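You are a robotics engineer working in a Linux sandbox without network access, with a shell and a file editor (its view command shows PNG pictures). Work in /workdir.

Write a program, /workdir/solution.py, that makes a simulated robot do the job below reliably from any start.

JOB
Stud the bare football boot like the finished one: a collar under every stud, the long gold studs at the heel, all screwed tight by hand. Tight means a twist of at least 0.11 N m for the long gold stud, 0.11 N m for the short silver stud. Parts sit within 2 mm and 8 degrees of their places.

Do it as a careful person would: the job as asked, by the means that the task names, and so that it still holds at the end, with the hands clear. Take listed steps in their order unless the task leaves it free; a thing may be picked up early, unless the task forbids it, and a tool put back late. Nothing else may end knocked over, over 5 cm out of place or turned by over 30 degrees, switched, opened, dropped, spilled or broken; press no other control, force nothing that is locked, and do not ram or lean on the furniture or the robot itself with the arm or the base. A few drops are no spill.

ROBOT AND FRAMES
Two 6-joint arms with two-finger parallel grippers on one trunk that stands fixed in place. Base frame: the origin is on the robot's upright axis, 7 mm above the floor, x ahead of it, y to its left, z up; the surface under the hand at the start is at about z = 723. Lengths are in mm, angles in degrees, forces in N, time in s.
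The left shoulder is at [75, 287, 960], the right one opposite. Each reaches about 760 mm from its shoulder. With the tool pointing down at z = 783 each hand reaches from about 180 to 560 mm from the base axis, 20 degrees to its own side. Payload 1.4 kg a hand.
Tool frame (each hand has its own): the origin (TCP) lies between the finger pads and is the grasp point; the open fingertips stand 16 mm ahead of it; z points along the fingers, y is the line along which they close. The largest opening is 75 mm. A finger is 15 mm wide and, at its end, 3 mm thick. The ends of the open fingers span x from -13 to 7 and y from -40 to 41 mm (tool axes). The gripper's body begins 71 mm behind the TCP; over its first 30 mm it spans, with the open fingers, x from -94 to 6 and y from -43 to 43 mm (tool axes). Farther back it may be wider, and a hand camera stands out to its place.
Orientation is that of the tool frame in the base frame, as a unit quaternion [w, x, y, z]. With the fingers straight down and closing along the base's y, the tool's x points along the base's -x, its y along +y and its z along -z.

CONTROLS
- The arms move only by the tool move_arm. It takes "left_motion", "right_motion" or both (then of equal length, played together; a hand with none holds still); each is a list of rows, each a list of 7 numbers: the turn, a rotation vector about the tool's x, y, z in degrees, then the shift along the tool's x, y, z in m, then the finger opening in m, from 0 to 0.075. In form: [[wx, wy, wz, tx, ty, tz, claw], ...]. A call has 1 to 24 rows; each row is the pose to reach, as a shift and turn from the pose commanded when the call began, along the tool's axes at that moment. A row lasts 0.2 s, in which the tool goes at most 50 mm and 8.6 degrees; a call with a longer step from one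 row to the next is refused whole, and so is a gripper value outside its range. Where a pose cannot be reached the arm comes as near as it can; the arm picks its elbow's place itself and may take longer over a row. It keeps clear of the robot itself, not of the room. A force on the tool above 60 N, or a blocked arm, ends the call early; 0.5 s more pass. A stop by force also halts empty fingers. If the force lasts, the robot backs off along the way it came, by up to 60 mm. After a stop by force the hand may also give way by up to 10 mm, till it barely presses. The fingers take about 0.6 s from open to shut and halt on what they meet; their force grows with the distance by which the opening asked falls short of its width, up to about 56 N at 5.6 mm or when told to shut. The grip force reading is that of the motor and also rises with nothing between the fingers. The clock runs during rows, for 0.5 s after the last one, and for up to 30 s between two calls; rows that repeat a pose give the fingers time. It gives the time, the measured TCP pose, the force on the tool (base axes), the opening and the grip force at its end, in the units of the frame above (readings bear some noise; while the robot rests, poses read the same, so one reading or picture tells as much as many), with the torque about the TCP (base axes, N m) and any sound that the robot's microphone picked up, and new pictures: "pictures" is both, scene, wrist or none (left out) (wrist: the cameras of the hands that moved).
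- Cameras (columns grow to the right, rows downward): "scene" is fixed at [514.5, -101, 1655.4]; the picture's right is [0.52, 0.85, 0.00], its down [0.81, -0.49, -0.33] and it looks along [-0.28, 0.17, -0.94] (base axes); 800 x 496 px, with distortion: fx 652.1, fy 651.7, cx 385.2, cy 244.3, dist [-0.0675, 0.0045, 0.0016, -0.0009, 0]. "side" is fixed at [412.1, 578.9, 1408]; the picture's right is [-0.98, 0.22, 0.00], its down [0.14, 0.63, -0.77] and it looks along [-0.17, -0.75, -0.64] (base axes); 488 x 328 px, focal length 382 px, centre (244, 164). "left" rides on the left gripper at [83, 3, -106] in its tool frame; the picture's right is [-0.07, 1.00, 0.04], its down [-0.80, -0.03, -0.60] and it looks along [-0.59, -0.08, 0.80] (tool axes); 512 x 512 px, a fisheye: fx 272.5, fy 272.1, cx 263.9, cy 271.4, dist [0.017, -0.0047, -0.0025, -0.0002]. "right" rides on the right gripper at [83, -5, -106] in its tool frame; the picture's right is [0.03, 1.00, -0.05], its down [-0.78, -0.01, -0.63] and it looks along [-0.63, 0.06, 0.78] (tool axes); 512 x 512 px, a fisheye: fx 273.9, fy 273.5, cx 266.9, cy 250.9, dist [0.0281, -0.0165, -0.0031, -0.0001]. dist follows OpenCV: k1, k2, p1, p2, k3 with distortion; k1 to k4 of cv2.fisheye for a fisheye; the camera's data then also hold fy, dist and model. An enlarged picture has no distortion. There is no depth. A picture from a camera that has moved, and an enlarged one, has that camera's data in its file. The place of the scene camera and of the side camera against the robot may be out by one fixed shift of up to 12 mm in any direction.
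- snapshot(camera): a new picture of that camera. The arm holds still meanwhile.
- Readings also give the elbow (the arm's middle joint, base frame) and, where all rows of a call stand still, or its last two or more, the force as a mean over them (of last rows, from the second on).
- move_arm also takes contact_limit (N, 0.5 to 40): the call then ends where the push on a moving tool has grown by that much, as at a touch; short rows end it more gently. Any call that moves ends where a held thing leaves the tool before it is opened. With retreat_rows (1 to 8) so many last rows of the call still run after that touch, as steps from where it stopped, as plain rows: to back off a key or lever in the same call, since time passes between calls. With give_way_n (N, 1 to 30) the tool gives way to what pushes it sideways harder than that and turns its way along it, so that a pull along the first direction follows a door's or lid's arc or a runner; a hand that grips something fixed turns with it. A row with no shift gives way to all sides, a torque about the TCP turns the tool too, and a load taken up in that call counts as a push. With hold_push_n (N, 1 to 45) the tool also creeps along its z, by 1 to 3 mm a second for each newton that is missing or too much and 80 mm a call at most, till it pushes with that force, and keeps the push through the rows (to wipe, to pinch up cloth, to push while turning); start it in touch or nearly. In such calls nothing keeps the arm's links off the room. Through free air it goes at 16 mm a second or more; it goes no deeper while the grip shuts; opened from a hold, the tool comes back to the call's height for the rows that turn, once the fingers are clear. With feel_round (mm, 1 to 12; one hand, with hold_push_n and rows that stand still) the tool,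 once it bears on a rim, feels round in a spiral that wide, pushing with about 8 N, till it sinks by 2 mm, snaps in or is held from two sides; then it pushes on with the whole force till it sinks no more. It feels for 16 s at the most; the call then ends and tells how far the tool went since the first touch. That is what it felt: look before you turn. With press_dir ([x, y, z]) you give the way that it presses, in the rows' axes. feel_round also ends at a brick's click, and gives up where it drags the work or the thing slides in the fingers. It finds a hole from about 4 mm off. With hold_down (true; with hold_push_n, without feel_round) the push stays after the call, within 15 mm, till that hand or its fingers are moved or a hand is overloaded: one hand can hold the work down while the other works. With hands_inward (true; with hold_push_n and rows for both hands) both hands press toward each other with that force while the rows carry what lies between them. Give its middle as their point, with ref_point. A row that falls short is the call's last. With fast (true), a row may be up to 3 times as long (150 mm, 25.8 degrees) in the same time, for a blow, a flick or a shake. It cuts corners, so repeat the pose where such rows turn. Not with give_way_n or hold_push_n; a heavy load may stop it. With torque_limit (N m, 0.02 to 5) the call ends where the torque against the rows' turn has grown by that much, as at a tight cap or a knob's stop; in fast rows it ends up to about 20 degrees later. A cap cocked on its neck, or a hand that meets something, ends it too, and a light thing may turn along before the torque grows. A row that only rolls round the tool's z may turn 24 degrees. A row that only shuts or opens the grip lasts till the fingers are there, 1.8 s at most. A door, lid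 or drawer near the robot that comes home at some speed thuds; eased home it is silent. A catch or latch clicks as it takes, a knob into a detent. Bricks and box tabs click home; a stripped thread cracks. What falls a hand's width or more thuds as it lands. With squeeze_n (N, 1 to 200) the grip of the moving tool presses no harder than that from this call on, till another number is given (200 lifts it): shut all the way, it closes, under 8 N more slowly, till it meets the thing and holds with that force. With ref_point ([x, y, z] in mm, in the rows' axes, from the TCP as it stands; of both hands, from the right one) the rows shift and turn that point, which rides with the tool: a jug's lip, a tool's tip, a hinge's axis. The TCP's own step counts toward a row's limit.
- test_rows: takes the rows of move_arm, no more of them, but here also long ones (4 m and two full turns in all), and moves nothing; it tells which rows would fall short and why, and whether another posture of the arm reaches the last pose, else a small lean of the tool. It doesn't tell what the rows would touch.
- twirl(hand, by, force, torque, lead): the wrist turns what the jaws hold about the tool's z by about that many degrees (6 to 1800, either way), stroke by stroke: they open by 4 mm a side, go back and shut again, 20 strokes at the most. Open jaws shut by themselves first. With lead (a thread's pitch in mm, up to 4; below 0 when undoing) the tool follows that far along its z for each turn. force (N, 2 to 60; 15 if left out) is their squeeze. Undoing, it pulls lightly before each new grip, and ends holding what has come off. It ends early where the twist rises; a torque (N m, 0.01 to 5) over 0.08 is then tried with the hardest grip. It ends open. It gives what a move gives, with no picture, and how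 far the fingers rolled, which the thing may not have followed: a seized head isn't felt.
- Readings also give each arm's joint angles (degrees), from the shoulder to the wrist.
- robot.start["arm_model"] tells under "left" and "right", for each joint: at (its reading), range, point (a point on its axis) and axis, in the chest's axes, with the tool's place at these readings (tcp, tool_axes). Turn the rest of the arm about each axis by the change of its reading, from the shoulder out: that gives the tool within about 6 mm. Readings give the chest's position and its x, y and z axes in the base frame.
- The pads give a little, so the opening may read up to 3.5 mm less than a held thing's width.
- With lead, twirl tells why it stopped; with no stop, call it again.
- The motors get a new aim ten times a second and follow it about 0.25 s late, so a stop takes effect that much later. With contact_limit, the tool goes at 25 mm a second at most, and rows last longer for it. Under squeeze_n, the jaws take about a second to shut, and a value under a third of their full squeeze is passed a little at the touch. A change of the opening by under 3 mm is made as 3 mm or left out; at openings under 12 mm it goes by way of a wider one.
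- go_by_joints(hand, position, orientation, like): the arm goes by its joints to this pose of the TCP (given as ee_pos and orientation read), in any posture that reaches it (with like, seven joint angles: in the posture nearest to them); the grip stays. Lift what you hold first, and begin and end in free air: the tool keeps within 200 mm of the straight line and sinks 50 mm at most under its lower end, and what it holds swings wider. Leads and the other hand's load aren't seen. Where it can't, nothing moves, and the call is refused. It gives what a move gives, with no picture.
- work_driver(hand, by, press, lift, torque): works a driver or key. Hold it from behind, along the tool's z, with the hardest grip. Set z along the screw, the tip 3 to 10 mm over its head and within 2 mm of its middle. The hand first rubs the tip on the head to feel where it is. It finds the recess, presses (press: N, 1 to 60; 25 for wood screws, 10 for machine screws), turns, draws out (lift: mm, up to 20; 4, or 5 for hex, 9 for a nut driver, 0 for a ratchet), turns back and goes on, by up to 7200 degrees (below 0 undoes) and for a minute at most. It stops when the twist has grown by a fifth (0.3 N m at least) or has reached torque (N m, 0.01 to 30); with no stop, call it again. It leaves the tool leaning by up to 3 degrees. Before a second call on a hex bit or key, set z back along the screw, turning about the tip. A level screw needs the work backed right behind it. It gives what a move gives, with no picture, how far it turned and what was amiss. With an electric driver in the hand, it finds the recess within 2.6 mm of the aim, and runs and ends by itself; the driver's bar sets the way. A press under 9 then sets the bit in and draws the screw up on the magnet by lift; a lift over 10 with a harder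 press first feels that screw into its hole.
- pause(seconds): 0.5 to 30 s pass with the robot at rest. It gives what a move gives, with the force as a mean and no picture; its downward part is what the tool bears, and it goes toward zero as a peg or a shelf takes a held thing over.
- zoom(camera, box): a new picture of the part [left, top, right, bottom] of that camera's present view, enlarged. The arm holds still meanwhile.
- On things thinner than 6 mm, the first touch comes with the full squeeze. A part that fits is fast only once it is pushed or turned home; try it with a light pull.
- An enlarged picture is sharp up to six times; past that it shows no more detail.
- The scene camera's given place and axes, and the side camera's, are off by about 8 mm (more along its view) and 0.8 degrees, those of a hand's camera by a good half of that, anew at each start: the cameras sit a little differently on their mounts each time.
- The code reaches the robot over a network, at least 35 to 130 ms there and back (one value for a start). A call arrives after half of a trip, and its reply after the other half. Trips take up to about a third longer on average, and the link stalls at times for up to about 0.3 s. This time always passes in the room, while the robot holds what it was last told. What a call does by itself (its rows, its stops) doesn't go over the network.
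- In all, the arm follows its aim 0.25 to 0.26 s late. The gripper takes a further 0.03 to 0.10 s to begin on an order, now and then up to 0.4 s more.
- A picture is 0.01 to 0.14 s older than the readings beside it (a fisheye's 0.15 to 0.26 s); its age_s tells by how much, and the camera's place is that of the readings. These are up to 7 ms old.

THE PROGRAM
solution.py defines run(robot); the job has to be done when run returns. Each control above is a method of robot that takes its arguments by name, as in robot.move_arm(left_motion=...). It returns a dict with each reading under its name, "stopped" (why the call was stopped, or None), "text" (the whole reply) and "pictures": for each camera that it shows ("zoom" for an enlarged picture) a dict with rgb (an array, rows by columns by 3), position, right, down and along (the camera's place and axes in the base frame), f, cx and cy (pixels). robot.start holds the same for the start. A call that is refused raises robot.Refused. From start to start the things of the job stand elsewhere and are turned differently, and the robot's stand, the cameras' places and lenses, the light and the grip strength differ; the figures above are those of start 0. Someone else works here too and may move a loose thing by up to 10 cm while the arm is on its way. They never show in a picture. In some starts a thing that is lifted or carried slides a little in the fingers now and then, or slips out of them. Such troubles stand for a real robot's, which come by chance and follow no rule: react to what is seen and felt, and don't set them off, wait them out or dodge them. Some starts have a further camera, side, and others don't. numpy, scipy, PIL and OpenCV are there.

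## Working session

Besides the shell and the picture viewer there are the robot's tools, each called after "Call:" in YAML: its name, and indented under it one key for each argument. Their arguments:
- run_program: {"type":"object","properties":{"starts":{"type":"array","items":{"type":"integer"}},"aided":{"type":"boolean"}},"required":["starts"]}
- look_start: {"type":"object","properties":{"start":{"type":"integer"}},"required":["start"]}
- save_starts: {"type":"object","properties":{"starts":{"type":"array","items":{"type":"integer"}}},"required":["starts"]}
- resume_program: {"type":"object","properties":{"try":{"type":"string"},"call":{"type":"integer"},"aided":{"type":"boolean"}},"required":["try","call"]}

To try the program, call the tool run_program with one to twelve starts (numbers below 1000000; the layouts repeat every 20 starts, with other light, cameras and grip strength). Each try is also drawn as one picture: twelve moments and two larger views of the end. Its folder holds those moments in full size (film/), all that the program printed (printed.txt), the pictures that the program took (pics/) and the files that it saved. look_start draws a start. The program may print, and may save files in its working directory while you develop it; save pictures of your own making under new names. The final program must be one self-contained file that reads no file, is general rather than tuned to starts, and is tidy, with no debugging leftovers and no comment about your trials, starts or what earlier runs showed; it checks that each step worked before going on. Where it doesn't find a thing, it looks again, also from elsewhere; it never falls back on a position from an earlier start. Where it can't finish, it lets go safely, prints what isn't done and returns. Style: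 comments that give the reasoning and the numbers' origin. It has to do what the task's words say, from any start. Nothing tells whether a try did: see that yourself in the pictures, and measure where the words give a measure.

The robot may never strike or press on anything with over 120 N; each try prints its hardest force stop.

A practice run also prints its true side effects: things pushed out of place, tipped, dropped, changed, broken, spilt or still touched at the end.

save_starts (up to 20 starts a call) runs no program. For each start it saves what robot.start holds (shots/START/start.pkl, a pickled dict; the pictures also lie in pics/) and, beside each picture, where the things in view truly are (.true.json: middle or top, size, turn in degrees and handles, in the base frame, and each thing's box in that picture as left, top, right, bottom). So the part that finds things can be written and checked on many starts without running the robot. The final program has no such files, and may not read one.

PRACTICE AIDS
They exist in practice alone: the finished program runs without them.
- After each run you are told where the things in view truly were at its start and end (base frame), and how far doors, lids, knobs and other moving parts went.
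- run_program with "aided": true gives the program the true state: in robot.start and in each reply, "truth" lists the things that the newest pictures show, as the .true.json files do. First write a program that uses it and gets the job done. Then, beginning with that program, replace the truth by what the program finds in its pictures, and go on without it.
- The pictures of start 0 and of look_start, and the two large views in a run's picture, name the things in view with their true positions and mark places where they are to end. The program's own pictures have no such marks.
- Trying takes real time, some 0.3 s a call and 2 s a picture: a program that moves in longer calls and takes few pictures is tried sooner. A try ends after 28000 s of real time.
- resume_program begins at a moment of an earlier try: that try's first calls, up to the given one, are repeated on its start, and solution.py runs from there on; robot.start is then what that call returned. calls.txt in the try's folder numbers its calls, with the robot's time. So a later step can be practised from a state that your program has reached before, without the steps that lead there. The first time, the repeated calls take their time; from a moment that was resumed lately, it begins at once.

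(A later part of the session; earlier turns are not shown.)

```bash
cd /workdir && cat dev/src/70_* dev/src/75_*
```

```text
# ---------------------------------------------------------------------------------------------
# The bench: both arms, the cameras and what is known of the things
# ---------------------------------------------------------------------------------------------

FOLDED = np.array([0.0, -28, 110, 68, 90, 0])  # the hand drawn in, 15 cm above the boots
STUDS = [GOLD, SILVER, SILVER] * 2  # for each socket: the first of either row is at the heel
FINISHED_COLLARS = [Thing(COLLAR, shift(at)) for at in FINISHED_SOCKETS]
FINISHED_STUDS = [Thing(shape, shift(at + COLLAR.top * Z)) for shape, at in zip(STUDS, FINISHED_SOCKETS)]
BOOT_SCREENS = [Thing(Shape("boot", [block((45, 101), (-250, -35), (112, 143))]), shift(y * Y)) for y in (0, 305)]
SCREENS = [*BOOT_SCREENS, Thing(Shape("rack", [block((-95, -70), (-301, -38), (0, 11))]), pose()), *FINISHED_STUDS]
STOCK = [Thing(COLLAR, shift(at)) for at in PEGS]
BOTH_FINGERS = Shape("finger", [block((-60, 5), (-38, 38), (-70, 3))])
FINGER_ROOTS = Shape("finger", [block((-60, 3), (-60, 60), (-40, -17))])


def attitude(yaw, tilt):
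    """The hand's axes: heading that way on the board, with the fingers swung forward from straight
    down by the tilt. Its camera then looks level at a tilt of 52 degrees, and straight down at -38."""
    return about(Z, yaw) @ about(Y, 180 - np.asarray(tilt))


def level_axes(grip):
    """Ahead, to the left and up, for a hand whose fingers close level."""
    side = unit(grip[:3, 1] * [1, 1, 0])
    return np.c_[np.cross(side, Z), side, Z]


class Bench:
    def __init__(self, robot):
        self.robot, self.random = robot, np.random.default_rng(0)
        self.calibration = Calibration(robot.start)
        self.arms = {hand: Arm(robot, hand, self.calibration) for hand in HANDS}
        self.lenses = {name: Picture(robot.start["pictures"][name]) for name in (*HANDS, "scene")}
        self.fixed_marks = FINISHED_COLLARS + [Thing(RACK_HOLE, shift(at)) for at in RACK_HOLES]
        self.bushes = [Thing(BUSH, shift(at)) for at in SOCKETS]
        self.loose = list(STOCK)  # as last seen
        self.fitted = {}  # by socket and shape
        self.tight = set()  # the sockets that are done
        self.phantoms = []  # parts that a closer look did not bear out
        self.misses = []  # grip frames at which taking a part did not work out
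        self.held = None  # the part in the working hand, in its grip frame
        self.working, self.surveyed = None, []

    @property
    def things(self):
        return self.loose + list(self.fitted.values())

    @property
    def on_boot(self):
        return self.bushes + list(self.fitted.values())

    @property
    def sockets(self):
        return np.array([place_of(bush.frame) for bush in self.bushes])

    @property
    def carried(self):
        """The held part, in the board's frame."""
        return Thing(self.held.shape, self.working.grip @ self.held.frame)

    # Looking

    def angles_of(self, name):
        return self.arms[name].angles if name in HANDS else None

    def lens(self, name):
        """The camera's whole view as it stands now, to tell where things will show."""
        self.lenses[name].frame = self.calibration.camera(name, self.angles_of(name))
        return self.lenses[name]

    def picture(self, name, point=None, radius=0):
        """A new picture: the whole view, or one enlarged to so many millimetres round a point."""
        lens = self.lens(name)
        if point is None:
            picture = Picture(self.robot.snapshot(camera=name)["pictures"][name])
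        else:
            half = lens.size * np.clip(radius * lens.grain(point) / lens.size[1], 1 / 12, 0.4)
            middle = np.clip(lens.pixels(point), half, lens.size - half)
            window = np.rint(np.r_[middle - half, middle + half]).astype(int).tolist()
            picture = Picture(self.robot.zoom(camera=name, box=window)["pictures"]["zoom"])
        picture.frame = lens.frame
        picture.screens = (SCREENS + self.things + ([self.carried] if self.held else [])
                           + [finger for arm in self.arms.values() for finger in arm.fingers()])
        return picture

    def in_view(self, arm, posture, points):
        """Which points the hand's camera would show from above, well inside its picture and past the fingers."""
        lens = self.lenses[arm.hand]
        lens.frame = self.calibration.camera(arm.hand, posture)
        lens.screens = [*BOOT_SCREENS, Thing(BOTH_FINGERS, self.calibration.grip(arm.hand, posture))]
        ways = unit(points - place_of(lens.frame))
        return lens.shows(points) & (ways @ lens.frame[:3, 2] > 0.68) & (ways[:, 2] < -0.35)

    def marks(self):
        """The things whose places are known: those of the board itself, and collars on pegs and bushes."""
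        return (self.fixed_marks + [part for part in self.loose if part in STOCK]
                + [thing for thing in self.on_boot if thing.shape in (BUSH, COLLAR)])

    def orange_marks(self):
        return np.array([mark.middle for mark in self.marks() if mark.shape is COLLAR])

    def take_bearings(self, name, picture):
        """Corrects the calibration by the known marks in a picture; gives those that were seen."""
        calibration, angles, seen = self.calibration, self.angles_of(name), {}
        reach = 22 if name == "scene" else 9  # half way to the next mark, from above and from aslant
        for mark in self.marks():
            if picture.holds(mark.middle[None])[0]:
                doubt = calibration.doubt(name, angles, mark.middle, mark in self.on_boot)
                pixel = picture.sight(mark, min(reach, 1.5 + 3 * doubt))
                if pixel is not None:
                    seen[mark] = pixel
        if seen:
            points, pixels = np.array([mark.middle for mark in seen]), np.array(list(seen.values()))
            play = np.array([0.15 if mark in self.things else 0.07 for mark in seen])
            calibration.learn_marks(name, angles, picture, points, pixels, np.hypot(0.2, play * picture.grain(points)),
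                                    [mark in self.on_boot for mark in seen])
        for collar in filter(seen.__contains__, self.fitted.values()):
            close = picture.grain(collar.middle) > 5 and norm(collar.middle - place_of(picture.frame)) < 170
            if close and (distance := picture.distance(collar, seen[collar])):
                calibration.learn_distance(name, angles, picture, collar.middle, distance)
        slide = calibration.boot() @ shift(SOCKETS[0]) @ inverse(self.bushes[0].frame)
        for thing in self.on_boot:
            thing.frame = slide @ thing.frame
        return list(seen)

    def missing(self, picture, seen):
        """How many marks too few of the board, or of the boot, were seen. Nine in ten collars and
        bushes are made out where they show from above, so each that was makes up for two that were not."""
        tally = Counter()
        for mark in self.marks():
            from_above = unit(place_of(picture.frame) - mark.middle)[2] > 0.1 and mark.shape is not RACK_HOLE
            plain = from_above and picture.shows(mark.corners, mark).mean() > 0.8
            tally[mark in self.on_boot] += -2 if mark in seen else plain
        return max(tally.values())

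    def look(self, point):
        """Takes the working hand's bearings and gives its close view of a point."""
        hand, picture = self.working.hand, self.picture(self.working.hand)
        #P g = self.working.grip
        for slide, allowed in ((0.1, 1), (2, 3)):  # things creep as the hand works, and slide farther at a knock
            self.calibration.loosen("board", slide)
            self.calibration.loosen("boot", 2 * slide)
            seen = self.take_bearings(hand, picture)
            #P P('    look', len(seen), 'missing', self.missing(picture, seen), step_between(g, self.working.grip)[:3], 'boot', self.calibration.get('boot'))
            if self.missing(picture, seen) <= allowed:
                picture = self.picture(hand, point)
                self.take_bearings(hand, picture)
                return picture
        raise Setback("the board or the boot is not where it was")

    def find_board(self, name):
        picture = self.picture(name)
        return (self.calibration.find_board(name, self.angles_of(name), picture, self.orange_marks())
                and len(self.take_bearings(name, picture)) >= 6)

    # Getting about

    def other(self, arm):
        return self.arms["left" if arm.hand == "right" else "right"]

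    def space(self, arm, gap=None, ignoring=()):
        things = [thing for thing in self.things if thing not in ignoring]
        held = self.held if arm is self.working and self.held not in ignoring else None
        other = self.other(arm)
        posture = FOLDED if other is self.working else other.angles  # it will have made way
        return Space(arm, gap or arm.gap, held, things, other, posture)

    def withdraw(self, arm):
        """Gets the hand slowly out of a tight place, past whatever stands between its fingers."""
        if self.space(arm).hand_room(arm.grip[None])[0] < Space.SLOW_ROOM:
            between = [thing for thing in self.things if norm(thing.waist - place_of(arm.grip)) < 12]
            goal = shift(self.space(arm, ignoring=between).way_out(arm.grip[None])[0][0]) @ arm.grip
            if np.isfinite(arm.solve(goal, spare=-1)).all():
                arm.glide(goal, 0.25)

    def travel(self, arm, angles, gap=None):
        """Goes to a posture, opening or closing the fingers to a gap on the way."""
        self.withdraw(arm)
        if gap:
            arm.opening = gap * self.calibration.scale
        arm.follow(self.space(arm, max(gap or 0, arm.gap)).route(angles, self.random))

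    def approach(self, grip, ignoring, gap=None):
        """Takes the working hand to the open place from which it can get to a grip frame."""
        way = self.space(self.working, gap, ignoring).way_out(grip[None])[0][0]
        self.travel(self.working, self.working.path(shift(way) @ grip), gap)

    def get_in_sight(self, point):
        """Takes the working hand to where a point shows just beyond its fingertips, from near and
        from above. Gives whether there is such a place."""
        arm, places = self.working, point + self.random.uniform([-160, -140, 50], [40, 140, 220], (1500, 3))
        postures = arm.solve(pose(attitude(*self.random.uniform([-90, -30], [90, 40], (1500, 2)).T), places), spare=4)
        postures = postures[self.space(arm).room(postures) > 25]
        eyes = self.calibration.camera(arm.hand, postures)
        seen, steepness = carry(inverse(eyes), point), unit(place_of(eyes) - point)[:, 2]
        merit = unit(seen) @ unit(np.array([0, -0.35, 1])) - norm(seen) / 1000 + steepness / 4
        for posture in postures[np.argsort(-merit)]:
            if self.in_view(arm, posture, point + 12 * np.array([X, -X, Y, -Y])).all():
                self.travel(arm, posture)
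                return True
        return False

    def park(self, arm):
        """Folds the arm and swings it outward, as far as the wall leaves room."""
        places = FOLDED + np.outer([-50, -35, -20, -10, 0], np.eye(6)[0])
        place = places[np.minimum(self.space(arm).room(places), 25).argmax()]
        if np.abs(place - arm.angles).max() > 3:
            self.travel(arm, place)

    def take_up(self, arm):
        """Makes this the arm that works; the other one keeps out of its way."""
        if self.working is not arm:
            self.park(self.other(arm))
            self.working = arm
        if arm not in self.surveyed:
            self.survey(arm)

    def shoulder(self, arm):
        return place_of(self.calibration.on_board(shift(arm.chain.points[0])))

    def heading(self, arm, points):
        """The direction from the arm's shoulder to the points, as a yaw."""
        return yaw_of(points - self.shoulder(arm))

    def begin(self):
        """Draws both hands out of the scene camera's view and finds the board."""
        for arm in self.arms.values():
            if arm.measured[2, 3] < 980:  # beside the boots: straight up first
                arm.follow([arm.chain.solve(shift([-15, 0, 80]) @ arm.measured)], 0.6)
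            arm.take_pose(arm.chain.forward(FOLDED))
        for arm in self.arms.values():
            arm.send([FOLDED] * 3)
        if not self.find_board("scene"):
            self.look_round()

    def look_round(self):
        """Finds the board with a hand, from high over the boots."""
        for swing, arm in itertools.product((20, 35, 0), self.arms.values()):
            arm.follow([FOLDED, FOLDED + [swing, 22, -18, 12, 0, 0]])
            found = self.find_board(arm.hand)
            arm.follow([FOLDED])
            if found:
                return
        raise Setback("the board with the boots was not found")

    def next_view(self, arm, grips, early):
        """The posture that the calibration is least sure of, among those in which it can take its bearings,
        and whether that has to be by the pattern of the collars: outlines are only found within some mm."""
        postures = arm.solve(self.random.permutation(grips), spare=4)
        postures = postures[self.space(arm, 64).room(postures) > (40 if early else 25)]
        points = np.array([mark.middle for mark in self.marks()])
        shown = np.array([self.in_view(arm, posture, points) for posture in postures])
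        collars = shown @ np.int32([mark.shape is COLLAR for mark in self.marks()])
        by_pattern = np.argsort(-np.minimum(collars, 12 if early else 9), kind="stable")[:12]
        postures = postures[np.r_[by_pattern, np.nonzero(shown.sum(1) >= 10)[0][:30]]]
        ahead = carry(self.calibration.grip(arm.hand, postures), 60 * Z)
        doubts = np.array([self.calibration.doubt(arm.hand, *view) for view in zip(postures, ahead)])
        best = (doubts * ((doubts < 3.5) | (np.arange(len(doubts)) < len(by_pattern)))).argmax()
        #P P('  view', postures[best].round(), doubts[best], np.median(doubts), self.in_view(arm, postures[best], points).sum())
        return postures[best], doubts[best] >= 3.5

    def survey(self, arm):
        """Calibrates an arm: looks at the board from eight postures, and four times at the fingertips."""
        places = self.random.uniform([-220, -300, 190], [100, 280, 320], (2500, 3))
        yaws = self.heading(arm, places) + self.random.uniform(-95, 95, len(places))
        grips = pose(attitude(yaws, self.random.uniform(-30, 45, len(places))), places)
        views = fingers = 0
        self.calibration.begin_survey()
        for attempt in range(20):
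            posture, by_pattern = self.next_view(arm, grips, views < 2)
            self.travel(arm, posture, (64, 22)[attempt % 2])
            grips = grips[norm(step_between(arm.grip, grips)) > 50]  # no view is taken twice
            if by_pattern:
                views += self.find_board(arm.hand)
            else:
                views += len(self.take_bearings(arm.hand, self.picture(arm.hand))) >= 6
            if fingers < 4:
                fingers += self.see_fingertips(arm)
            #P P('   views', views, fingers)
            if views >= 8 and fingers >= 4:
                self.surveyed.append(arm)
                self.calibration.end_survey(arm.hand)
                #P P('SURVEY', arm.hand, attempt, 'scale', self.calibration.scale * 100, 'board', self.calibration.get('board'), 'eye', self.calibration.get(arm.hand), 'fr', arm.friction.mean(0))
                return
        raise Setback(f"the {arm.hand} hand's camera did not make out the board and its fingertips")

    def see_fingertips(self, arm):
        """Measures where the hand's camera sits against its fingertips."""
        picture = self.picture(arm.hand, carry(arm.grip, -6 * Z), arm.gap / 2 + 18)
        picture.screens = [Thing(FINGER_ROOTS, arm.grip)]
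        tips = arm.fingers(detail=1)
        corners = np.array([place_of(tip.frame) for tip in tips])
        seen = [picture.sight(tip, 12) for tip in tips]
        if any(pixel is None for pixel in seen):
            return False
        moves = np.array([pixel - picture.pixels(tip.middle) for pixel, tip in zip(seen, tips)])
        points = np.outer(list(FINGERS), Y) * arm.width / 2
        self.calibration.learn_fingers(arm.hand, picture, points, picture.pixels(corners) + moves)
        return True


# ---------------------------------------------------------------------------------------------
# Searching the bench for the loose parts
# ---------------------------------------------------------------------------------------------

NEEDED = {COLLAR: 6, GOLD: 2, SILVER: 4}


def lacking(bench):
    """The kinds of which some part is not accounted for."""
    shapes = [part.shape for part in bench.things + [bench.held] if part]
    return [shape for shape, count in NEEDED.items() if shapes.count(shape) < count]


def scan(bench, name):
    """Looks closely at each small unknown thing that a camera sees, and takes the likeliest for
    the parts that are lacking."""
    whole = bench.picture(name)
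    bench.take_bearings(name, whole)
    eye, views, finds = place_of(whole.frame), [], []

    def unknown(point):
        known = np.array([thing.middle for thing in bench.things + bench.bushes + FINISHED_COLLARS + FINISHED_STUDS])
        return norm(np.cross(known - eye, unit(point - eye))).min() > 11

    def credit(part, evidence):
        refuted = sum(other.shape is part.shape and norm(other.waist - part.waist) < 9 for other in bench.phantoms)
        return evidence / 2 ** refuted

    rays = [whole.rays(pixel)[0] for pixel in whole.corner_spots(0.7 if name == "scene" else 1.3)[:150]]
    for ray, point in ((ray, point) for ray in rays for point in floor_hits(eye, ray, 6)):
        if not (-225 < point[0] < 230 and -480 < point[1] < 400 and ray @ whole.frame[:3, 2] > 0.7
                and whole.grain(point) > 0.45 and whole.shows(point[None])[0] and unknown(point)):
            continue
        around = point + 20 * np.array([X, -X, Y, -Y])
        view = next((view for view in views if view.holds(around).all()), None)
        if view is None:
            view = bench.picture(name, point, 35)
            views.append(view)
        finds += [recognise(view, shape, point, 14) for shape in lacking(bench)]
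    for part, evidence in sorted(finds, key=lambda find: -credit(*find)):
        if credit(part, evidence) > SEEN and unknown(part.middle) and part.shape in lacking(bench):
            bench.loose.append(part)
            #P P('  found', name, part.shape.name, part.waist, part.axis, evidence)


def search_from_above(bench):
    """Finds the board and the loose parts anew with the scene camera."""
    for arm in bench.arms.values():
        bench.park(arm)
    bench.calibration.loosen("board", 1)
    bench.calibration.loosen("boot", 2)
    sure = bench.calibration.doubt("scene", None, PEGS[0]) < 8
    if not (sure and len(bench.take_bearings("scene", bench.picture("scene"))) >= 8 or bench.find_board("scene")):
        bench.look_round()
        return
    bench.loose = [part for part in bench.loose if on_a_socket(part)
                   and has_its_colour(bench.picture("scene", part.waist, 35), part, if_hidden=True)]
    view = bench.picture("scene", PEGS.mean(0), 80)
    for collar in STOCK:
        part, evidence = recognise(view, COLLAR, collar.waist, 2)
        if evidence > 3 * SEEN and norm(view.pixels(part.waist) - view.pixels(collar.waist)) < 2.5 * view.grain(part.waist):
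            bench.loose.append(collar)
    scan(bench, "scene")


def search_by_hand(bench, shape):
    """Takes a hand's camera round the boots, which hide some of the board from above, till it finds
    a part of that kind."""
    for x, y in ((40, -280), (10, -150), (30, -10), (-140, -280), (-140, -80), (0, 130), (60, -390), (-140, 150)):
        point = np.array([x, y, 0.0])
        arm = min(bench.arms.values(), key=lambda arm: norm(bench.shoulder(arm) - point) - 250 * (arm in bench.surveyed))
        bench.take_up(arm)
        if bench.get_in_sight(point):
            scan(bench, arm.hand)
        if any(part.shape is shape for part in bench.loose):
            return
```

```bash
cd /workdir && cat dev/src/80_* dev/src/85_*
```

```text
# ---------------------------------------------------------------------------------------------
# Planning. The sole is too high and too far off for a hand that points straight down, so the
# hand leans, and holds parts with the corner of its pads. Its "hold" is the tilt that it has
# while the part is upright. A stud that lies is taken from its head's side with the fingers
# swung back, which gives a hold of 90 degrees more than the tilt.
# ---------------------------------------------------------------------------------------------

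BITE = 3.1  # the pads' corner reaches past the waist, to 0.9 mm short of what the part is set on
SEAT = COLLAR.top - SINK  # how high over its socket a tight stud's hexagon lies
TURNING_HEIGHT = SEAT + 4.2  # the pads' corner then has half the hexagon, and keeps off the collar
PAD_WIDTH = 13.5
OPEN = 30  # leaves 6 mm beside a collar, and as much between a finger and the next socket's
SETTING_TILTS = {0: (42, 36, 48, 52, 30, 56), 90: (58, 54, 63, 66), 180: ()}  # by stance, the best first
LEANS = {COLLAR: 10, GOLD: 0, SILVER: 0}  # how far a part leans back toward the hand as it is set on
BENDS = (50, 42, 30)  # of the elbow, the best first: it is straight at 14 degrees, and small steps stray near there

Grasp = namedtuple("Grasp", "cost arm part grip gap direct")
Swing = namedtuple("Swing", "bend grips")


def stance(part):
    """0 for a part that is upright, 90 for one that lies and 180 for one that is upside down."""
    return 90 * round(np.degrees(np.arccos(np.clip(part.axis[2], -1, 1))) / 90)


def holds_for(part):
    """The holds that a grasp on a resting part should give, the best first."""
    return [tilt - LEANS[part.shape] for tilt in SETTING_TILTS[stance(part)]]


def hold_of(held):
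    return np.degrees(np.arctan2(-held.axis[0], -held.axis[2]))


def as_held(part, grip):
    """The part in the grip frame, once the pads have centred and squared it."""
    ahead = level_axes(grip)[:, 0]
    axis = np.copysign(1, part.axis @ ahead) * ahead if stance(part) == 90 else part.axis
    axis = unit(axis @ axes_of(grip) * [1, 0, 1])
    held = Thing(part.shape, pose(np.c_[Y, np.cross(axis, Y), axis]))
    return Thing(part.shape, shift(carry(inverse(grip), part.waist) * [1, 0, 1] - held.waist) @ held.frame)


def grips_on(part, yaws, tilts):
    """Grip frames that have a resting part's waist well inside the pads."""
    lying = stance(part) == 90
    # How far the fingertips reach down past the waist: beside a part that lies, nearly to the floor.
    depth = (HEX_FLATS / 2 - 0.5 if lying else BITE) + (2 if lying and part.shape is COLLAR else 0)
    rise, slope = depth if lying else 1, np.tan(np.radians(np.maximum(tilts, 1)))
    # The thread gives a stud a tug as it takes, and a stud stands high enough for a deeper bite.
    bite = BITE + (0.4 if part.shape is COLLAR else 2)
    back = np.where(tilts < 0, bite, (np.minimum(rise / slope, PAD_WIDTH) - rise * slope) / 2)
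    up = PAD_WIDTH * np.sin(np.radians(np.maximum(-tilts, 0))) - depth
    return pose(attitude(yaws, tilts), part.waist - back[:, None] * (about(Z, yaws) @ X) + np.outer(up, Z))


def swing(bench, arm, socket, grip, count):
    """A run of at least so many poses, 10 degrees apart and clockwise, that a grip frame can take round a
    socket, and the bend that the elbow keeps in it. The frame is given as heading along X, with the socket
    for its origin."""
    centre = bench.sockets[socket]
    grips = pose(about(Z, bench.heading(arm, centre) + np.arange(130, -131, -10)), centre) @ grip
    ignoring = [bench.held, bench.fitted.get((socket, STUDS[socket]))]
    elbows = np.where(bench.space(arm, OPEN, ignoring).access(grips, spare=1), arm.solve(grips)[:, 2], 0)
    for bend in BENDS:
        for run in sorted(np.split(np.arange(len(grips)), np.nonzero(np.diff(elbows > bend))[0] + 1), key=len)[::-1]:
            if elbows[run[0]] > bend and len(run) >= count:
                return Swing(bend, grips[run])
    return Swing(0, grips[:0])


def stretch(bench, socket, grips, count):
    """So many grip frames from the middle of a run, beginning where no other part blocks the camera's view."""
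    others = [part.waist for (at, _), part in bench.fitted.items() if at != socket]
    others = carry(inverse(grips[:len(grips) - count + 1]), np.reshape(others, (-1, 3)))
    blocked = ((np.abs(others[..., 1]) < 15) & (others[..., 2] < 0) & (norm(others) < 140)).sum(1)
    first = (100 * blocked + np.abs(np.arange(len(blocked)) - (len(blocked) - 1) / 2)).argmin()
    return grips[first:first + count]


def ease(bench, arm, socket, shape, hold):
    """The elbow's bend as the arm sets a part on the socket with that hold, and turns a stud by 60
    degrees; 0 if it cannot."""
    grip = pose(attitude(0, hold + LEANS[shape]), set_on(shape).waist - BITE * Z)
    return swing(bench, arm, socket, grip, 4 if shape is COLLAR else 8).bend


def good_holds(bench, arm, socket, parts):
    """The holds on these parts with which the arm sets one as easily as either arm could, once it was put down."""
    shape = parts[0].shape
    usual = max(ease(bench, either, socket, shape, tilt - LEANS[shape]) for either in bench.arms.values()
                for tilt in SETTING_TILTS[0 if shape is COLLAR else 90])
    holds = dict.fromkeys(hold for part in parts for hold in holds_for(part))
    return [hold for hold in holds if ease(bench, arm, socket, shape, hold) >= max(usual, BENDS[-1])]


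def best_grasp(bench, arm, part, holds, like=None):
    """The arm's best way to take a part, or None. It is direct if it gives one of the holds."""
    lying, proper = stance(part) == 90, [hold - stance(part) for hold in holds_for(part)] or [42, 52, 30]
    tilts = proper + ([-18, -10, 0, 8, 15, 30, 44] if lying else [15, 0])
    # Hard by the rack, the hand may have to move ahead or aside till the part is only just inside its pads.
    offsets = ([0, -2, 2, -4, 4, -7, 7], [0, -2, 2]) if lying else ([0], [0])
    turns, tilts, ahead, aside = grid(np.arange(0, 360, 10), tilts, *offsets)
    yaws = turns + lying * yaw_of(part.axis)
    sides = about(Z, yaws) @ Y
    grips = shift(ahead[:, None] * np.cross(sides, Z) + aside[:, None] * sides) @ grips_on(part, yaws, tilts)
    across, _, inward = -carry(inverse(grips) @ part.frame, np.outer([4, part.shape.top - 4], Z)).T
    inside = (ahead == 0) | (np.min([across, inward, PAD_WIDTH - across], 0) > 1.8).any(0)
    direct = (np.isin(tilts + stance(part), holds) & (turns * lying == 0) & (ahead == 0) & (aside == 0)
              & (abs(part.axis[2]) * lying < 0.1))
    makeshift = (100 + 25 * lying * np.abs(np.sin(np.radians(turns))) + np.abs(tilts - (10 if lying else 44)) / 3
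                 + 2 * np.abs(ahead) + np.abs(aside))
    cost = np.where(direct, np.abs(tilts - proper[0]), np.where(inside, makeshift, np.inf))
    cost += np.abs((yaws + 180 - bench.heading(arm, part.waist)) % 360 - 180) / 20
    for miss in bench.misses:
        cost += 40 * (norm(step_between(miss, grips)) < 15)
    if like is not None:
        cost -= 8 * (norm(step_between(like, grips)[:, 3:]) < 6)
    # The fingers open by 7 mm a side more than the part is wide, or by less where it is cramped.
    gaps = np.array([21, 25, 29, 33, 41])
    spare = gaps[:, None] / 2 - np.abs(sides @ (part.corners - part.waist).T - aside[:, None]).max(1)
    costs = cost + np.interp(spare, [1.8, 3.2, 7, 10], [30, 12, 0, 0], np.inf, np.inf)
    best = Grasp(np.inf, *[None] * 5)
    for low, high in itertools.pairwise((-np.inf, 10, 50, 108, 120, 135, 150, 170, np.inf)):
        for gap, cost in zip(gaps, costs):
            tried = np.nonzero((cost >= low) & (cost < min(high, best.cost)))[0]
            rooms = bench.space(arm, gap, [part]).access(grips[tried]) if len(tried) else np.zeros(0)
            if rooms.any():
                tried, rooms = tried[rooms > 0], rooms[rooms > 0]
                stretched = np.interp(arm.solve(grips[tried])[:, 2], BENDS[::-1], [130, 40, 0])
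                totals = cost[tried] + 6 * np.maximum(2.8 - rooms, 0) + stretched
                if totals.min() < best.cost:
                    k = tried[totals.argmin()]
                    best = Grasp(totals.min(), arm, part, grips[k], gap, direct[k])
    return best if best.arm else None


def choose_grasp(bench, arms, parts, socket, like=None):
    """The best way to take one of the parts, or None. Changing arms is only worth it for a direct grasp."""
    found = []
    for rank, arm in enumerate(arms):
        holds = good_holds(bench, arm, socket, parts)
        grasps = [best_grasp(bench, arm, part, holds, like) for part in parts]
        found += [(grasp.cost + 50 * rank, grasp) for grasp in grasps if grasp]
        if any(cost < 50 for cost, _ in found):
            break
    return min(found, key=lambda pair: pair[0])[1] if found else None


def grasp_neighbour(bench, parts):
    """A way to take the nearest other part out of the way, or None."""
    distance = {other: min(norm(other.waist - part.waist) for part in parts) for other in bench.loose if other not in parts}
    grasps = (best_grasp(bench, arm, other, []) for other in sorted(distance, key=distance.get) if distance[other] < 70
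              for arm in (bench.working, bench.other(bench.working)))
    return next(filter(None, grasps), None)


def clear_spots(bench):
    """Places on the board and the table, 25 mm from any edge and 40 mm from any other part."""
    xs, ys = grid(np.arange(-175, -20, 28.0), np.arange(-380, 221, 40.0))
    spots = np.c_[xs, ys, np.full(len(xs), -1.0)]
    beyond = np.abs(spots[:, :2]) - BOARD[3:5] - BOARD[6]
    spots[:, 2] = np.where(beyond.max(1) > 0, TABLE_Z, 0)
    others = np.array([*PEGS, *(part.waist for part in bench.loose)])
    return spots[(np.abs(beyond.max(1)) > 20) & (distances(spots, RACK[None])[:, 0] > 20)
                 & (norm(spots[:, None] - others).min(1) > 40)]


def resting_place(bench, socket):
    """The grip frame at which to put the held part down, if possible so that a direct grasp can follow."""
    arm, held = bench.working, bench.held
    # A stud would topple if it were stood on its thread. The last 20 degrees a part may drop by itself.
    wanted = (hold_of(held) - np.array([0, 90, -90] if held.shape is COLLAR else [90, -90]) + 180) % 360 - 180
    tilts = np.clip(wanted, -38, 44)  # beyond these, the gripper's body or its camera meets the floor
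    tilt = tilts[np.maximum(np.abs(tilts - wanted), 20).argmin()]
    part = Thing(held.shape, pose(attitude(0, tilt)) @ held.frame)
    height = 0.5 - min(part.corners[:, 2].min(), PAD_WIDTH * np.sin(np.radians(min(tilt, 0))))
    spots = clear_spots(bench)
    index, yaws = grid(np.arange(len(spots)), np.arange(0, 360, 20))
    moves = pose(about(Z, yaws), spots[index] + height * Z)
    moves = moves[bench.space(arm, arm.gap + 14, [held]).access(moves @ pose(attitude(0, tilt))) > 2.4]
    if not len(moves):
        raise Setback(f"there is no place to put the {held.shape.name} down")
    merit = np.zeros(len(moves))
    for taker in (arm, bench.other(arm)):
        holds = good_holds(bench, taker, socket, [part])
        for rank, hold in enumerate(holds):
            grip = grips_on(part, np.array([yaw_of(part.axis) * stance(part) / 90]), np.array([hold - stance(part)]))
            space = bench.space(taker, OPEN + 8, [held])  # with room for the part to land a little off
            merit = np.maximum(merit, (space.access(moves @ grip, spare=6) > 2.4) * (1000 - 100 * rank))
            if merit.any():
                break
        if merit.any():
            break
    #P P('  resting', hold_of(held), tilt, len(moves), (merit > 0).sum(), taker.hand, holds)
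    merit -= norm(place_of(moves) - place_of(arm.grip)) + 200 * (moves[:, 0, 3] < -160)  # not by the table's edge
    return moves[merit.argmax()] @ pose(attitude(0, tilt))


def best_stroke(bench, arm, socket):
    """The grip frames of the widest stroke round a stud, with the socket for their origin; None if there
    is none. Its flats come round every 60 degrees, and the closing pads make up for 10 that are missing."""
    # The flatter the hand, the farther its pads' corner has to be past the axis for them to cover a flat.
    runs = [swing(bench, arm, socket, pose(attitude(0, hold), [(hold - 39) / 9, 0, TURNING_HEIGHT]), 6)
            for hold in (42, 48, 36, 54, 60)]
    grips = max(runs, key=lambda run: (run.bend, min(len(run.grips) // 6, 3))).grips
    counts = [count for count in (6, 7, 12, 13, 18, 19) if count <= len(grips)]
    return shift(-bench.sockets[socket]) @ stretch(bench, socket, grips, counts[-1]) if counts else None


# ---------------------------------------------------------------------------------------------
# Taking parts up and putting them down
# ---------------------------------------------------------------------------------------------

CARRYING_SQUEEZE = 24  # N


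def gripping(arm, shape):
    """Whether the fingers have closed on such a part across its axis. The pads give by 1 to 2 mm."""
    return 14 < arm.gap < 19 if shape is COLLAR else HEX_FLATS - 2.2 < arm.gap < HEX_CORNERS + 0.5


def examine(bench, part):
    """Looks closely at a loose part and gives it as it is now."""
    seen, evidence = recognise(bench.look(part.waist), part.shape, part.waist, 8)
    #P P('  examine', part.shape.name, evidence, seen.waist - part.waist, part.axis, seen.axis)
    back = bench.working.angles
    if evidence < 2 * SEEN and bench.get_in_sight(part.waist):  # a finger or the rack may hide it from here
        again = recognise(bench.look(part.waist), part.shape, part.waist, 12)
        seen, evidence = max((seen, evidence), again, key=lambda find: find[1])
        #P P('  again', again[1], again[0].waist - part.waist, again[0].axis)
        bench.travel(bench.working, back)
    if evidence < SEEN:
        bench.loose.remove(part)
        bench.phantoms.append(part)
        raise Setback(f"a {part.shape.name} is no longer where it was seen")
    if part in STOCK and norm(seen.waist - part.waist) < 2.5:
        return part
    bench.loose[bench.loose.index(part)] = seen
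    return seen


def close_in(bench, grasp, socket):
    """Goes over the part and looks at it, till the grasp planned for what it sees is the one at hand.
    Gives None if this hand cannot get at it after all."""
    for _ in range(4):
        #P P(' grasp', grasp.arm.hand, grasp.part.shape.name, grasp.part.waist, 'cost', grasp.cost, 'gap', grasp.gap, 'yaw', yaw_of(level_axes(grasp.grip)[:, 0]), 'tilt', np.degrees(np.arcsin(-grasp.grip[2, 0])), grasp.direct)
        bench.approach(grasp.grip, [grasp.part], grasp.gap)
        earlier, part = grasp, examine(bench, grasp.part)
        grasp = choose_grasp(bench, [grasp.arm], [part], socket, like=earlier.grip)
        if not grasp and norm(part.waist - earlier.part.waist) < 2:
            return earlier._replace(part=part, direct=False)
        if not grasp or norm(step_between(earlier.grip, grasp.grip)) < 9:
            return grasp
    raise Setback(f"it is not clear how a {grasp.part.shape.name} lies")


def come_down(bench, grip, part):
    """Takes the hand the last way to a grip frame round a part, lining it up before the fingertips pass it."""
    arm, axes, relative = bench.working, level_axes(grip), inverse(part.frame) @ grip
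    halfway = 15 * unit(place_of(arm.grip) - place_of(grip))
    # Once the fingertips touch the floor they stick, so they are lined up again just above it.
    for short, pace, tolerance in ((halfway, 0.3, [1.5, 1, 2, 3, 3, 3]), (2 * Z, 0.15, [0.5, 0.8, 0.8, 2, 2, 3])):
        arm.glide(shift(short) @ part.frame @ relative, pace)
        bench.look(part.waist)
        arm.settle(shift(short) @ part.frame @ relative, tolerance, axes, tries=9)
    if arm.settle(part.frame @ relative, [0.9, 1.2, 0.55, 2, 2, 3], axes, tries=8) > 3.5:
        raise Setback("the fingers did not get down to their place")


def pick_up(bench, grasp):
    arm, part = grasp.arm, grasp.part
    bench.misses.append(grasp.grip)
    come_down(bench, grasp.grip, part)
    arm.set_fingers(0, CARRYING_SQUEEZE)
    #P P('  closed', arm.gap, arm.reply[arm.hand + '_grip_force'], step_between(grasp.grip, arm.grip))
    if arm.gap < 4 or (grasp.direct and not gripping(arm, part.shape)):
        arm.set_fingers(grasp.gap)
        raise Setback(f"the fingers did not get hold of a {part.shape.name}")
    bench.misses.pop()
    bench.loose.remove(part)
    bench.held = as_held(part, arm.grip)
    if stance(part) == 0:
        arm.glide(shift((THREAD_LENGTH + 3) * Z) @ arm.grip, 0.15)  # straight off its peg or out of its hole
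    bench.withdraw(arm)


def check_grip(bench):
    if bench.working.gap < 4:
        name, bench.held = bench.held.shape.name, None
        raise Setback(f"a {name} slipped out of the fingers")


def sits_well(bench):
    """Whether the held part is still held across its axis, and not so deep that the fingertips would land first."""
    return gripping(bench.working, bench.held.shape) and place_of(inverse(bench.held.frame))[2] > -4.5


def see_held(bench, as_taken):
    """Takes the hand's bearings and measures how the part sits in the fingers, where it may have slid
    or swung. Each look starts from the part as it was taken, so that errors do not add up."""
    check_grip(bench)
    arm, picture = bench.working, bench.look(place_of(bench.carried.frame))
    part, side = Thing(as_taken.shape, arm.grip @ as_taken.frame), arm.grip[:3, 1]
    ahead = unit(np.cross(side, np.cross(part.waist - place_of(picture.frame), side)))
    axes, fits = np.c_[ahead, side, np.cross(ahead, side)], []
    # An outline looks much the same from a little above and from below, so a swing only counts if it is
    # large and explains the picture clearly better than none.
    for swings, trust in (([0], 1), ([12, 20, 28, 38], 0.85), ([-12, -20, -28, -38], 0.85)):
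        swing, spin = grid(swings, [0] if part.shape is COLLAR else range(0, 60, 10))
        frames = pose(about(side, swing), part.waist) @ shift(-part.waist) @ part.frame @ pose(about(Z, spin))
        _, guess, moved = picture.best_match([Thing(part.shape, frame) for frame in frames], 10)
        fit = picture.fit(picture.slid(guess, moved, ahead), [1, 0.5, 1, 1, 0.5 if trust == 1 else 4, 3], axes)
        if trust == 1 or fit.axis @ part.axis < np.cos(np.radians(9)):
            fits.append((trust * picture.evidence(fit), fit))
    seen = max(fits, key=lambda pair: pair[0])[1]
    #P P('    held', np.array([f[0] for f in fits]), (step_between(part.frame @ shift(4 * Z), seen.frame @ shift(4 * Z)).reshape(2, 3) @ axes).ravel()[:5], 'gap', arm.gap)
    bench.held = Thing(part.shape, inverse(arm.grip) @ seen.frame) if picture.evidence(seen) > SEEN else as_taken
    if bench.held is as_taken or not sits_well(bench):
        raise Setback(f"the {part.shape.name} no longer sits well in the fingers")


def set_aside(bench, socket):
    """Puts the held part down where it is easier to take."""
    check_grip(bench)
    arm, grip = bench.working, resting_place(bench, socket)
    #P P(' aside', place_of(grip), yaw_of(level_axes(grip)[:, 0]))
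    bench.approach(grip, [bench.held])
    check_grip(bench)
    arm.glide(shift(4 * Z) @ grip, 0.25)
    bench.look(bench.carried.waist)
    arm.settle(grip, [4, 4, 0.6, 3, 3, 3], tries=6)
    bench.loose.append(bench.carried)
    bench.held = None
    arm.set_fingers(arm.gap + 14)
    bench.withdraw(arm)


def fetch(bench, socket, shape):
    """Ends with a part of that kind in a hand that can set it on the socket."""
    for _ in range(6):
        if not any(part.shape is shape for part in bench.loose):
            search_by_hand(bench, shape)
        parts = [part for part in bench.loose if part.shape is shape]
        parts = list(filter(on_a_socket, parts)) or parts  # one that was left there is in the way
        if not parts:
            raise Setback(f"no loose {shape.name} is to be seen")
        grasp = choose_grasp(bench, [bench.working, bench.other(bench.working)], parts, socket)
        grasp = grasp or grasp_neighbour(bench, parts)
        if not grasp:
            bench.phantoms += parts  # what seems to lie out of reach may be a trick of the light
            raise Setback(f"no hand can get at a {shape.name}")
        known = grasp.arm in bench.surveyed  # if not, the plan is made anew with the arm as it truly is
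        bench.take_up(grasp.arm)
        grasp = known and close_in(bench, grasp, socket)
        if grasp:
            pick_up(bench, grasp)
            if grasp.direct:
                return
            set_aside(bench, socket)
    raise Setback(f"no {shape.name} could be taken the right way round")
```

```bash
cd /workdir && cat dev/sub.py dev/rec.py dev/e9.py | head -150; cat dev/src/40_*; cat dev/src/65_*
```

```text
def sub(f,a,b):
    f='/workdir/dev/'+(f if '/' in f or not f[0].isdigit() else 'src/'+[n for n in __import__('os').listdir('/workdir/dev/src') if n.startswith(f)][0])
    s=open(f).read();assert s.count(a)==1,(f,s.count(a),a);open(f,'w').write(s.replace(a,b))
def cut(f,a,b,new):
    import glob;f=glob.glob(f'/workdir/dev/src/{f}*')[0];s=open(f).read();assert s.count(a)==1,a;i=s.index(a);j=s.index(b,i) if b else len(s);open(f,'w').write(s[:i]+new+s[j:])
import pickle, traceback
np.set_printoptions(precision=2,suppress=True,linewidth=170)
class Rec:
    def __init__(s,r): s.r=r;s.start=r.start;s.Refused=r.Refused;s.log=[];s.n=0;s.keep('start',{},r.start)
    def keep(s,name,kw,o):
        d=dict(o);d['pictures']={k:{a:b for a,b in p.items() if a!='rgb'} for k,p in (o.get('pictures') or {}).items()}
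        s.log.append((name,kw,d,s.n));s.n+=bool(d['pictures'])
    def __getattr__(s,name):
        def f(**kw):
            try: o=getattr(s.r,name)(**kw)
            except s.Refused as e: s.log.append((name,kw,str(e),s.n));raise
            s.keep(name,kw,o);return o
        return f
    def save(s):
        if not vars(s.r).get('fake',0): pickle.dump(s.log,open('log.pkl','wb'));open('trace.txt','w').write('\n'.join(TRACE)+'\n')
TRACE=[];TW=[];MAXSET=7
def LIMIT(n):
    if n>=MAXSET: raise RuntimeError('too many setbacks')
def P(*a):
    t='[%d] '%(len(REC.log)-1)+' '.join('%.2f'%x if isinstance(x,(float,np.floating)) else str(x) for x in a);TRACE.append(t)
    if vars(REC.r).get('fake',0)>1: print(t)
def run(robot):
    global REC
    REC=Rec(robot)
    try: main(REC)
    except Exception:
        if vars(robot).get('fake',0): raise
        e=traceback.format_exc();print(e[-40:] if 'too many' in e else e[-600:])
    finally: REC.save()
MODE=dict(g=0,k=0,noel=0)
_send=Arm.send;_jog=Arm.jog;_best=Arm.best_step
def weak(s):
    J=np.linalg.inv(s.chain.slopes(s.angles)[1])*[1,1,1,.25,.25,.25];C=J@J.T;return C[2]/C[2,2]
def send(s,aims): _send(s,np.array(aims)-s.bias*weak(s)*(1 if MODE['all'] else np.eye(6)[2]))
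def jog(s,step):
    if np.abs(step).max()>1.8: _jog(s,step);s.bias*=.7;return
    step = step / max(1, np.abs(step).max() / 0.9)
    if step[1] * step[2] > 0:
        s.jog(step * [0, 0, 1, 0, 0, 0]);step[2] = 0
    q=s.angles;_jog(s,step.copy());e=(s.angles-q-step)[2];s.bias=MODE['k']*(s.bias+MODE['g']*e);EX.append(step_between(GOAL[0],s.grip)[2])
def best_step(self, error, slopes):
    if MODE['noel']: slopes=slopes*[1,1,np.abs(np.linalg.solve(slopes,error)[2])>2.5,1,1,1]
    return _best(self,error,slopes)
Arm.send,Arm.jog,Arm.best_step,Arm.bias=send,jog,best_step,0;EX=[];GOAL=[None];MODE['all']=0
def main(robot):
    b=Bench(robot);b.begin();a=b.arms['right'];b.park(b.arms['left'])
    q=np.array([6,53,42,30,50,-34.]);b.travel(a,q);a.follow([q],.3);g=GOAL[0]=a.calibration.grip('right',q)
    modes=[dict(g=0,k=0,noel=0,all=0),dict(g=1,k=.7,noel=0,all=1),dict(g=1,k=.7,noel=1,all=1),dict(g=0,k=0,noel=1,all=0),dict(g=1.3,k=.8,noel=1,all=0)];R=[[] for m in modes];K=[a.kick.copy() for m in modes]
    for i in range(30):
        for j,m in enumerate(modes):
            MODE.update(m);a.bias=0;a.kick=K[j];a.follow([q+[8,0,0,0,20,15],q+np.r_[0,b.random.normal(0,.2),0,b.random.normal(0,.5),0,0]],1.35);EX[:]=[0]
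            r=a.settle(g,[1,.8,1,2,2,3],level_axes(g));K[j]=a.kick;R[j].append((len(EX)-1,r>1,np.abs(EX).max(),np.abs(EX).max()>6))
    for m,r,k in zip(modes,R,K): print(m,np.mean(r,0),np.median(r,0)[0],k[:,1:3].ravel())
# ---------------------------------------------------------------------------------------------
# The arms' kinematics
# ---------------------------------------------------------------------------------------------

JOINTS = [0, 1, 3, 4, 5, 6]  # the third of the seven readings belongs to no joint


class Chain:
    """An arm as its model and its readings describe it, in the base frame."""

    def __init__(self, model, chest):
        self.zero = np.array(model["at"])[JOINTS]
        self.low, self.high = np.array(model["range"])[JOINTS].T
        self.points = np.array(model["point"])[JOINTS] + chest
        self.axes = unit(np.array(model["axis"])[JOINTS])
        self.tool = pose(turn(turn_of(np.array(model["tool_axes"]).T)), np.array(model["tcp"]) + chest)
        # Each joint as a 4 x 4 twist, for which Rodrigues' formula holds as for a plain turn.
        self.twists = np.zeros((6, 4, 4))
        self.twists[:, :3, :3] = np.cross(np.eye(3), self.axes[:, None])
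        self.twists[:, :3, 3] = np.cross(self.points, self.axes)

    def links(self, angles):
        """The tool's pose, and a point on each joint's axis and that axis' direction."""
        turned = np.radians(angles - self.zero)[..., None, None]
        moves = np.eye(4) + np.sin(turned) * self.twists + (1 - np.cos(turned)) * (self.twists @ self.twists)
        for joint in range(1, 6):
            moves[..., joint, :, :] = moves[..., joint - 1, :, :] @ moves[..., joint, :, :]
        points = (axes_of(moves) @ self.points[..., None])[..., 0] + place_of(moves)
        return moves[..., 5, :, :] @ self.tool, points, (axes_of(moves) @ self.axes[..., None])[..., 0]

    def forward(self, angles):
        return self.links(angles)[0]

    def slopes(self, angles, point=(0, 0, 0)):
        """The tool's pose, and the step of a point of the tool for a degree of each joint (columns)."""
        tool, points, axes = self.links(angles)
        levers = np.radians(np.cross(axes, carry(tool, point)[..., None, :] - points))
        return tool, np.concatenate([levers, axes], axis=-1).swapaxes(-1, -2)

    def solve(self, goals):
        """The joint angles for tool poses, whatever the joints' ranges; NaN where there are none."""
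        angles = np.zeros(goals.shape[:-2] + (6,)) + [0, 45, 75, 30, 90, 0]  # elbow up, wrist straight
        angles[..., 0] = yaw_of(place_of(goals) - self.points[0]) * self.axes[0, 2]
        weight = np.array([1, 1, 1, 4, 4, 4])  # a degree at the wrist moves the fingers by 4 mm
        for _ in range(18):
            tool, slopes = self.slopes(angles)
            error, slopes = step_between(tool, goals) * weight, slopes * weight[:, None]
            normal = slopes.swapaxes(-1, -2) @ slopes + 1e-3 * np.eye(6)
            step = np.linalg.solve(normal, slopes.swapaxes(-1, -2) @ error[..., None])[..., 0]
            step /= np.maximum(1, np.abs(step).max(-1, keepdims=True) / 25)
            angles = np.clip(angles + step, self.low - 5, self.high + 5)
        return np.where(norm(error)[..., None] < 0.02, angles, np.nan)

    def load(self, angles):
        """The torque of the arm's weight on each joint in N m. Rough masses do: it is only scaled."""
        tool, points, axes = self.links(angles)
        ends = np.concatenate([points, carry(tool, [-40, 0, -50])[..., None, :]], axis=-2)
        middles = (ends[..., :-1, :] + ends[..., 1:, :]) / 2
        borne = np.triu(np.ones((6, 6))) * [0, 1.5, 1.0, 0.5, 0.4, 0.75] * 9.81e-3
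        levers = borne @ middles - borne.sum(1)[:, None] * points
        return (np.cross(levers, -Z) * axes).sum(-1)


# ---------------------------------------------------------------------------------------------
# Recognising loose parts
# ---------------------------------------------------------------------------------------------

# What a part can lie on, from the top down.
FLOORS = np.vstack([BOOT[:3], BOOT[:3] + TO_FINISHED, RACK, STAND[0], STAND[0] + TO_FINISHED, BOARD, TABLE])
SEEN = 10  # mm of evidence; a whole part in plain view gives 20 to 70


def floor_hits(eye, ray, height):
    """The places where a line of sight passes at that height over a floor."""
    hits = eye + np.outer(FLOORS[:, 2] + FLOORS[:, 5] + height - eye[2], ray / min(ray[2], -1e-3))
    room = distances(hits - (height - 1) * Z, FLOORS)
    real = (room.diagonal() < 2) & (room.min(1) > 0) & ((hits - eye) @ ray > 0)
    return np.unique(hits[real], axis=0) if real.any() else hits[-1:]


def set_on(shape, point=(0, 0, 0)):
    """A part as it stands on a socket at that point, before any turn."""
    return Thing(shape, shift(point + (0 if shape is COLLAR else BUSH.top + THREAD_LENGTH) * Z))


def on_a_socket(part):
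    return norm(set_on(part.shape, SOCKETS).waist - part.waist).min() < 12


def resting(shape, rotation, eye, ray, point):
    """The part so turned, with its waist on a line of sight and as near to the point as it can rest:
    rather on a peg, in the rack or on a socket than on a floor."""
    part = Thing(shape, pose(rotation))
    hits = floor_hits(eye, ray, part.waist[2] - part.corners[:, 2].min())
    seats = np.vstack([(PEGS if shape is COLLAR else RACK_HOLES) + part.waist, set_on(shape, SOCKETS).waist])
    seated = eye + np.outer((seats - eye) @ ray, ray)
    seated = seated[(norm(seats - seated) < 6) & (part.axis[2] > 0.9)]
    waist = np.vstack([seated, hits])[np.r_[norm(seated - point) - 15, norm(hits - point)].argmin()]
    return Thing(shape, pose(rotation, waist - part.waist))


def has_its_colour(picture, part, if_hidden=False):
    """Whether the picture has the part's colour where the part should show. Red against blue is about 1
    for silver, 2 for the wooden rack and over 2.5 for the others; on the way from red to yellow, a
    collar's hue is at 0.2 to 0.5 and gold's at 0.5 to 0.8."""
    angles, heights = grid(np.arange(0, 360, 30), np.linspace(1, part.shape.top - 1, 7))
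    inside = carry(part.frame, about(Z, angles) @ X * (6.5 if part.shape is COLLAR else 4) + np.outer(heights, Z))
    shown = picture.shows(inside, part)
    if shown.mean() < 0.3:
        return if_hidden
    red, green, blue = np.median(picture.colours(picture.pixels(inside[shown])), axis=0) + 4
    hue = (green - blue) / max(red - blue, 1)
    if part.shape is COLLAR:
        return red > 2 * blue and red > 1.35 * green and hue < 0.58
    return red > 2.5 * blue and hue > 0.47 if part.shape is GOLD else red < 1.7 * blue


def recognise(picture, shape, point, radius):
    """The part that best explains the picture, resting in any way within radius mm of a point, and
    the evidence for it."""
    eye = place_of(picture.frame)
    ray = unit(point - eye)
    spins = [0] if shape is COLLAR else [0, 12, 24, 36, 48]
    best = (Thing(shape, shift(point)), 0.0)
    # By the edge of the board or of the boot's stand, either end of a stud may lie up on that step.
    by_step = shape is not COLLAR and np.abs(distances(np.r_[point[:2], -20], np.array([BOARD, STAND[0]]))).min() < 19
    lying = itertools.product((90, 110, 67) if by_step else [90], np.arange(0, 360, 7.5).reshape(6, -1))
    for lean, yaws in ((0, spins), (180, spins), *lying):
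        guesses = [resting(shape, about(Z, yaw) @ about(Y, lean), eye, ray, point) for yaw in yaws]
        _, guess, moved = picture.best_match(guesses, radius)
        guess = resting(shape, axes_of(guess.frame), eye, picture.rays(picture.pixels(guess.waist) + moved)[0], point)
        if has_its_colour(picture, guess):
            part = picture.fit(guess, [1, 1, 0.1, 0.5, 0.5, 5])
            best = max(best, (part, picture.evidence(part) * (0.85 if lean % 90 else 1)), key=lambda pair: pair[1])
    return best
```

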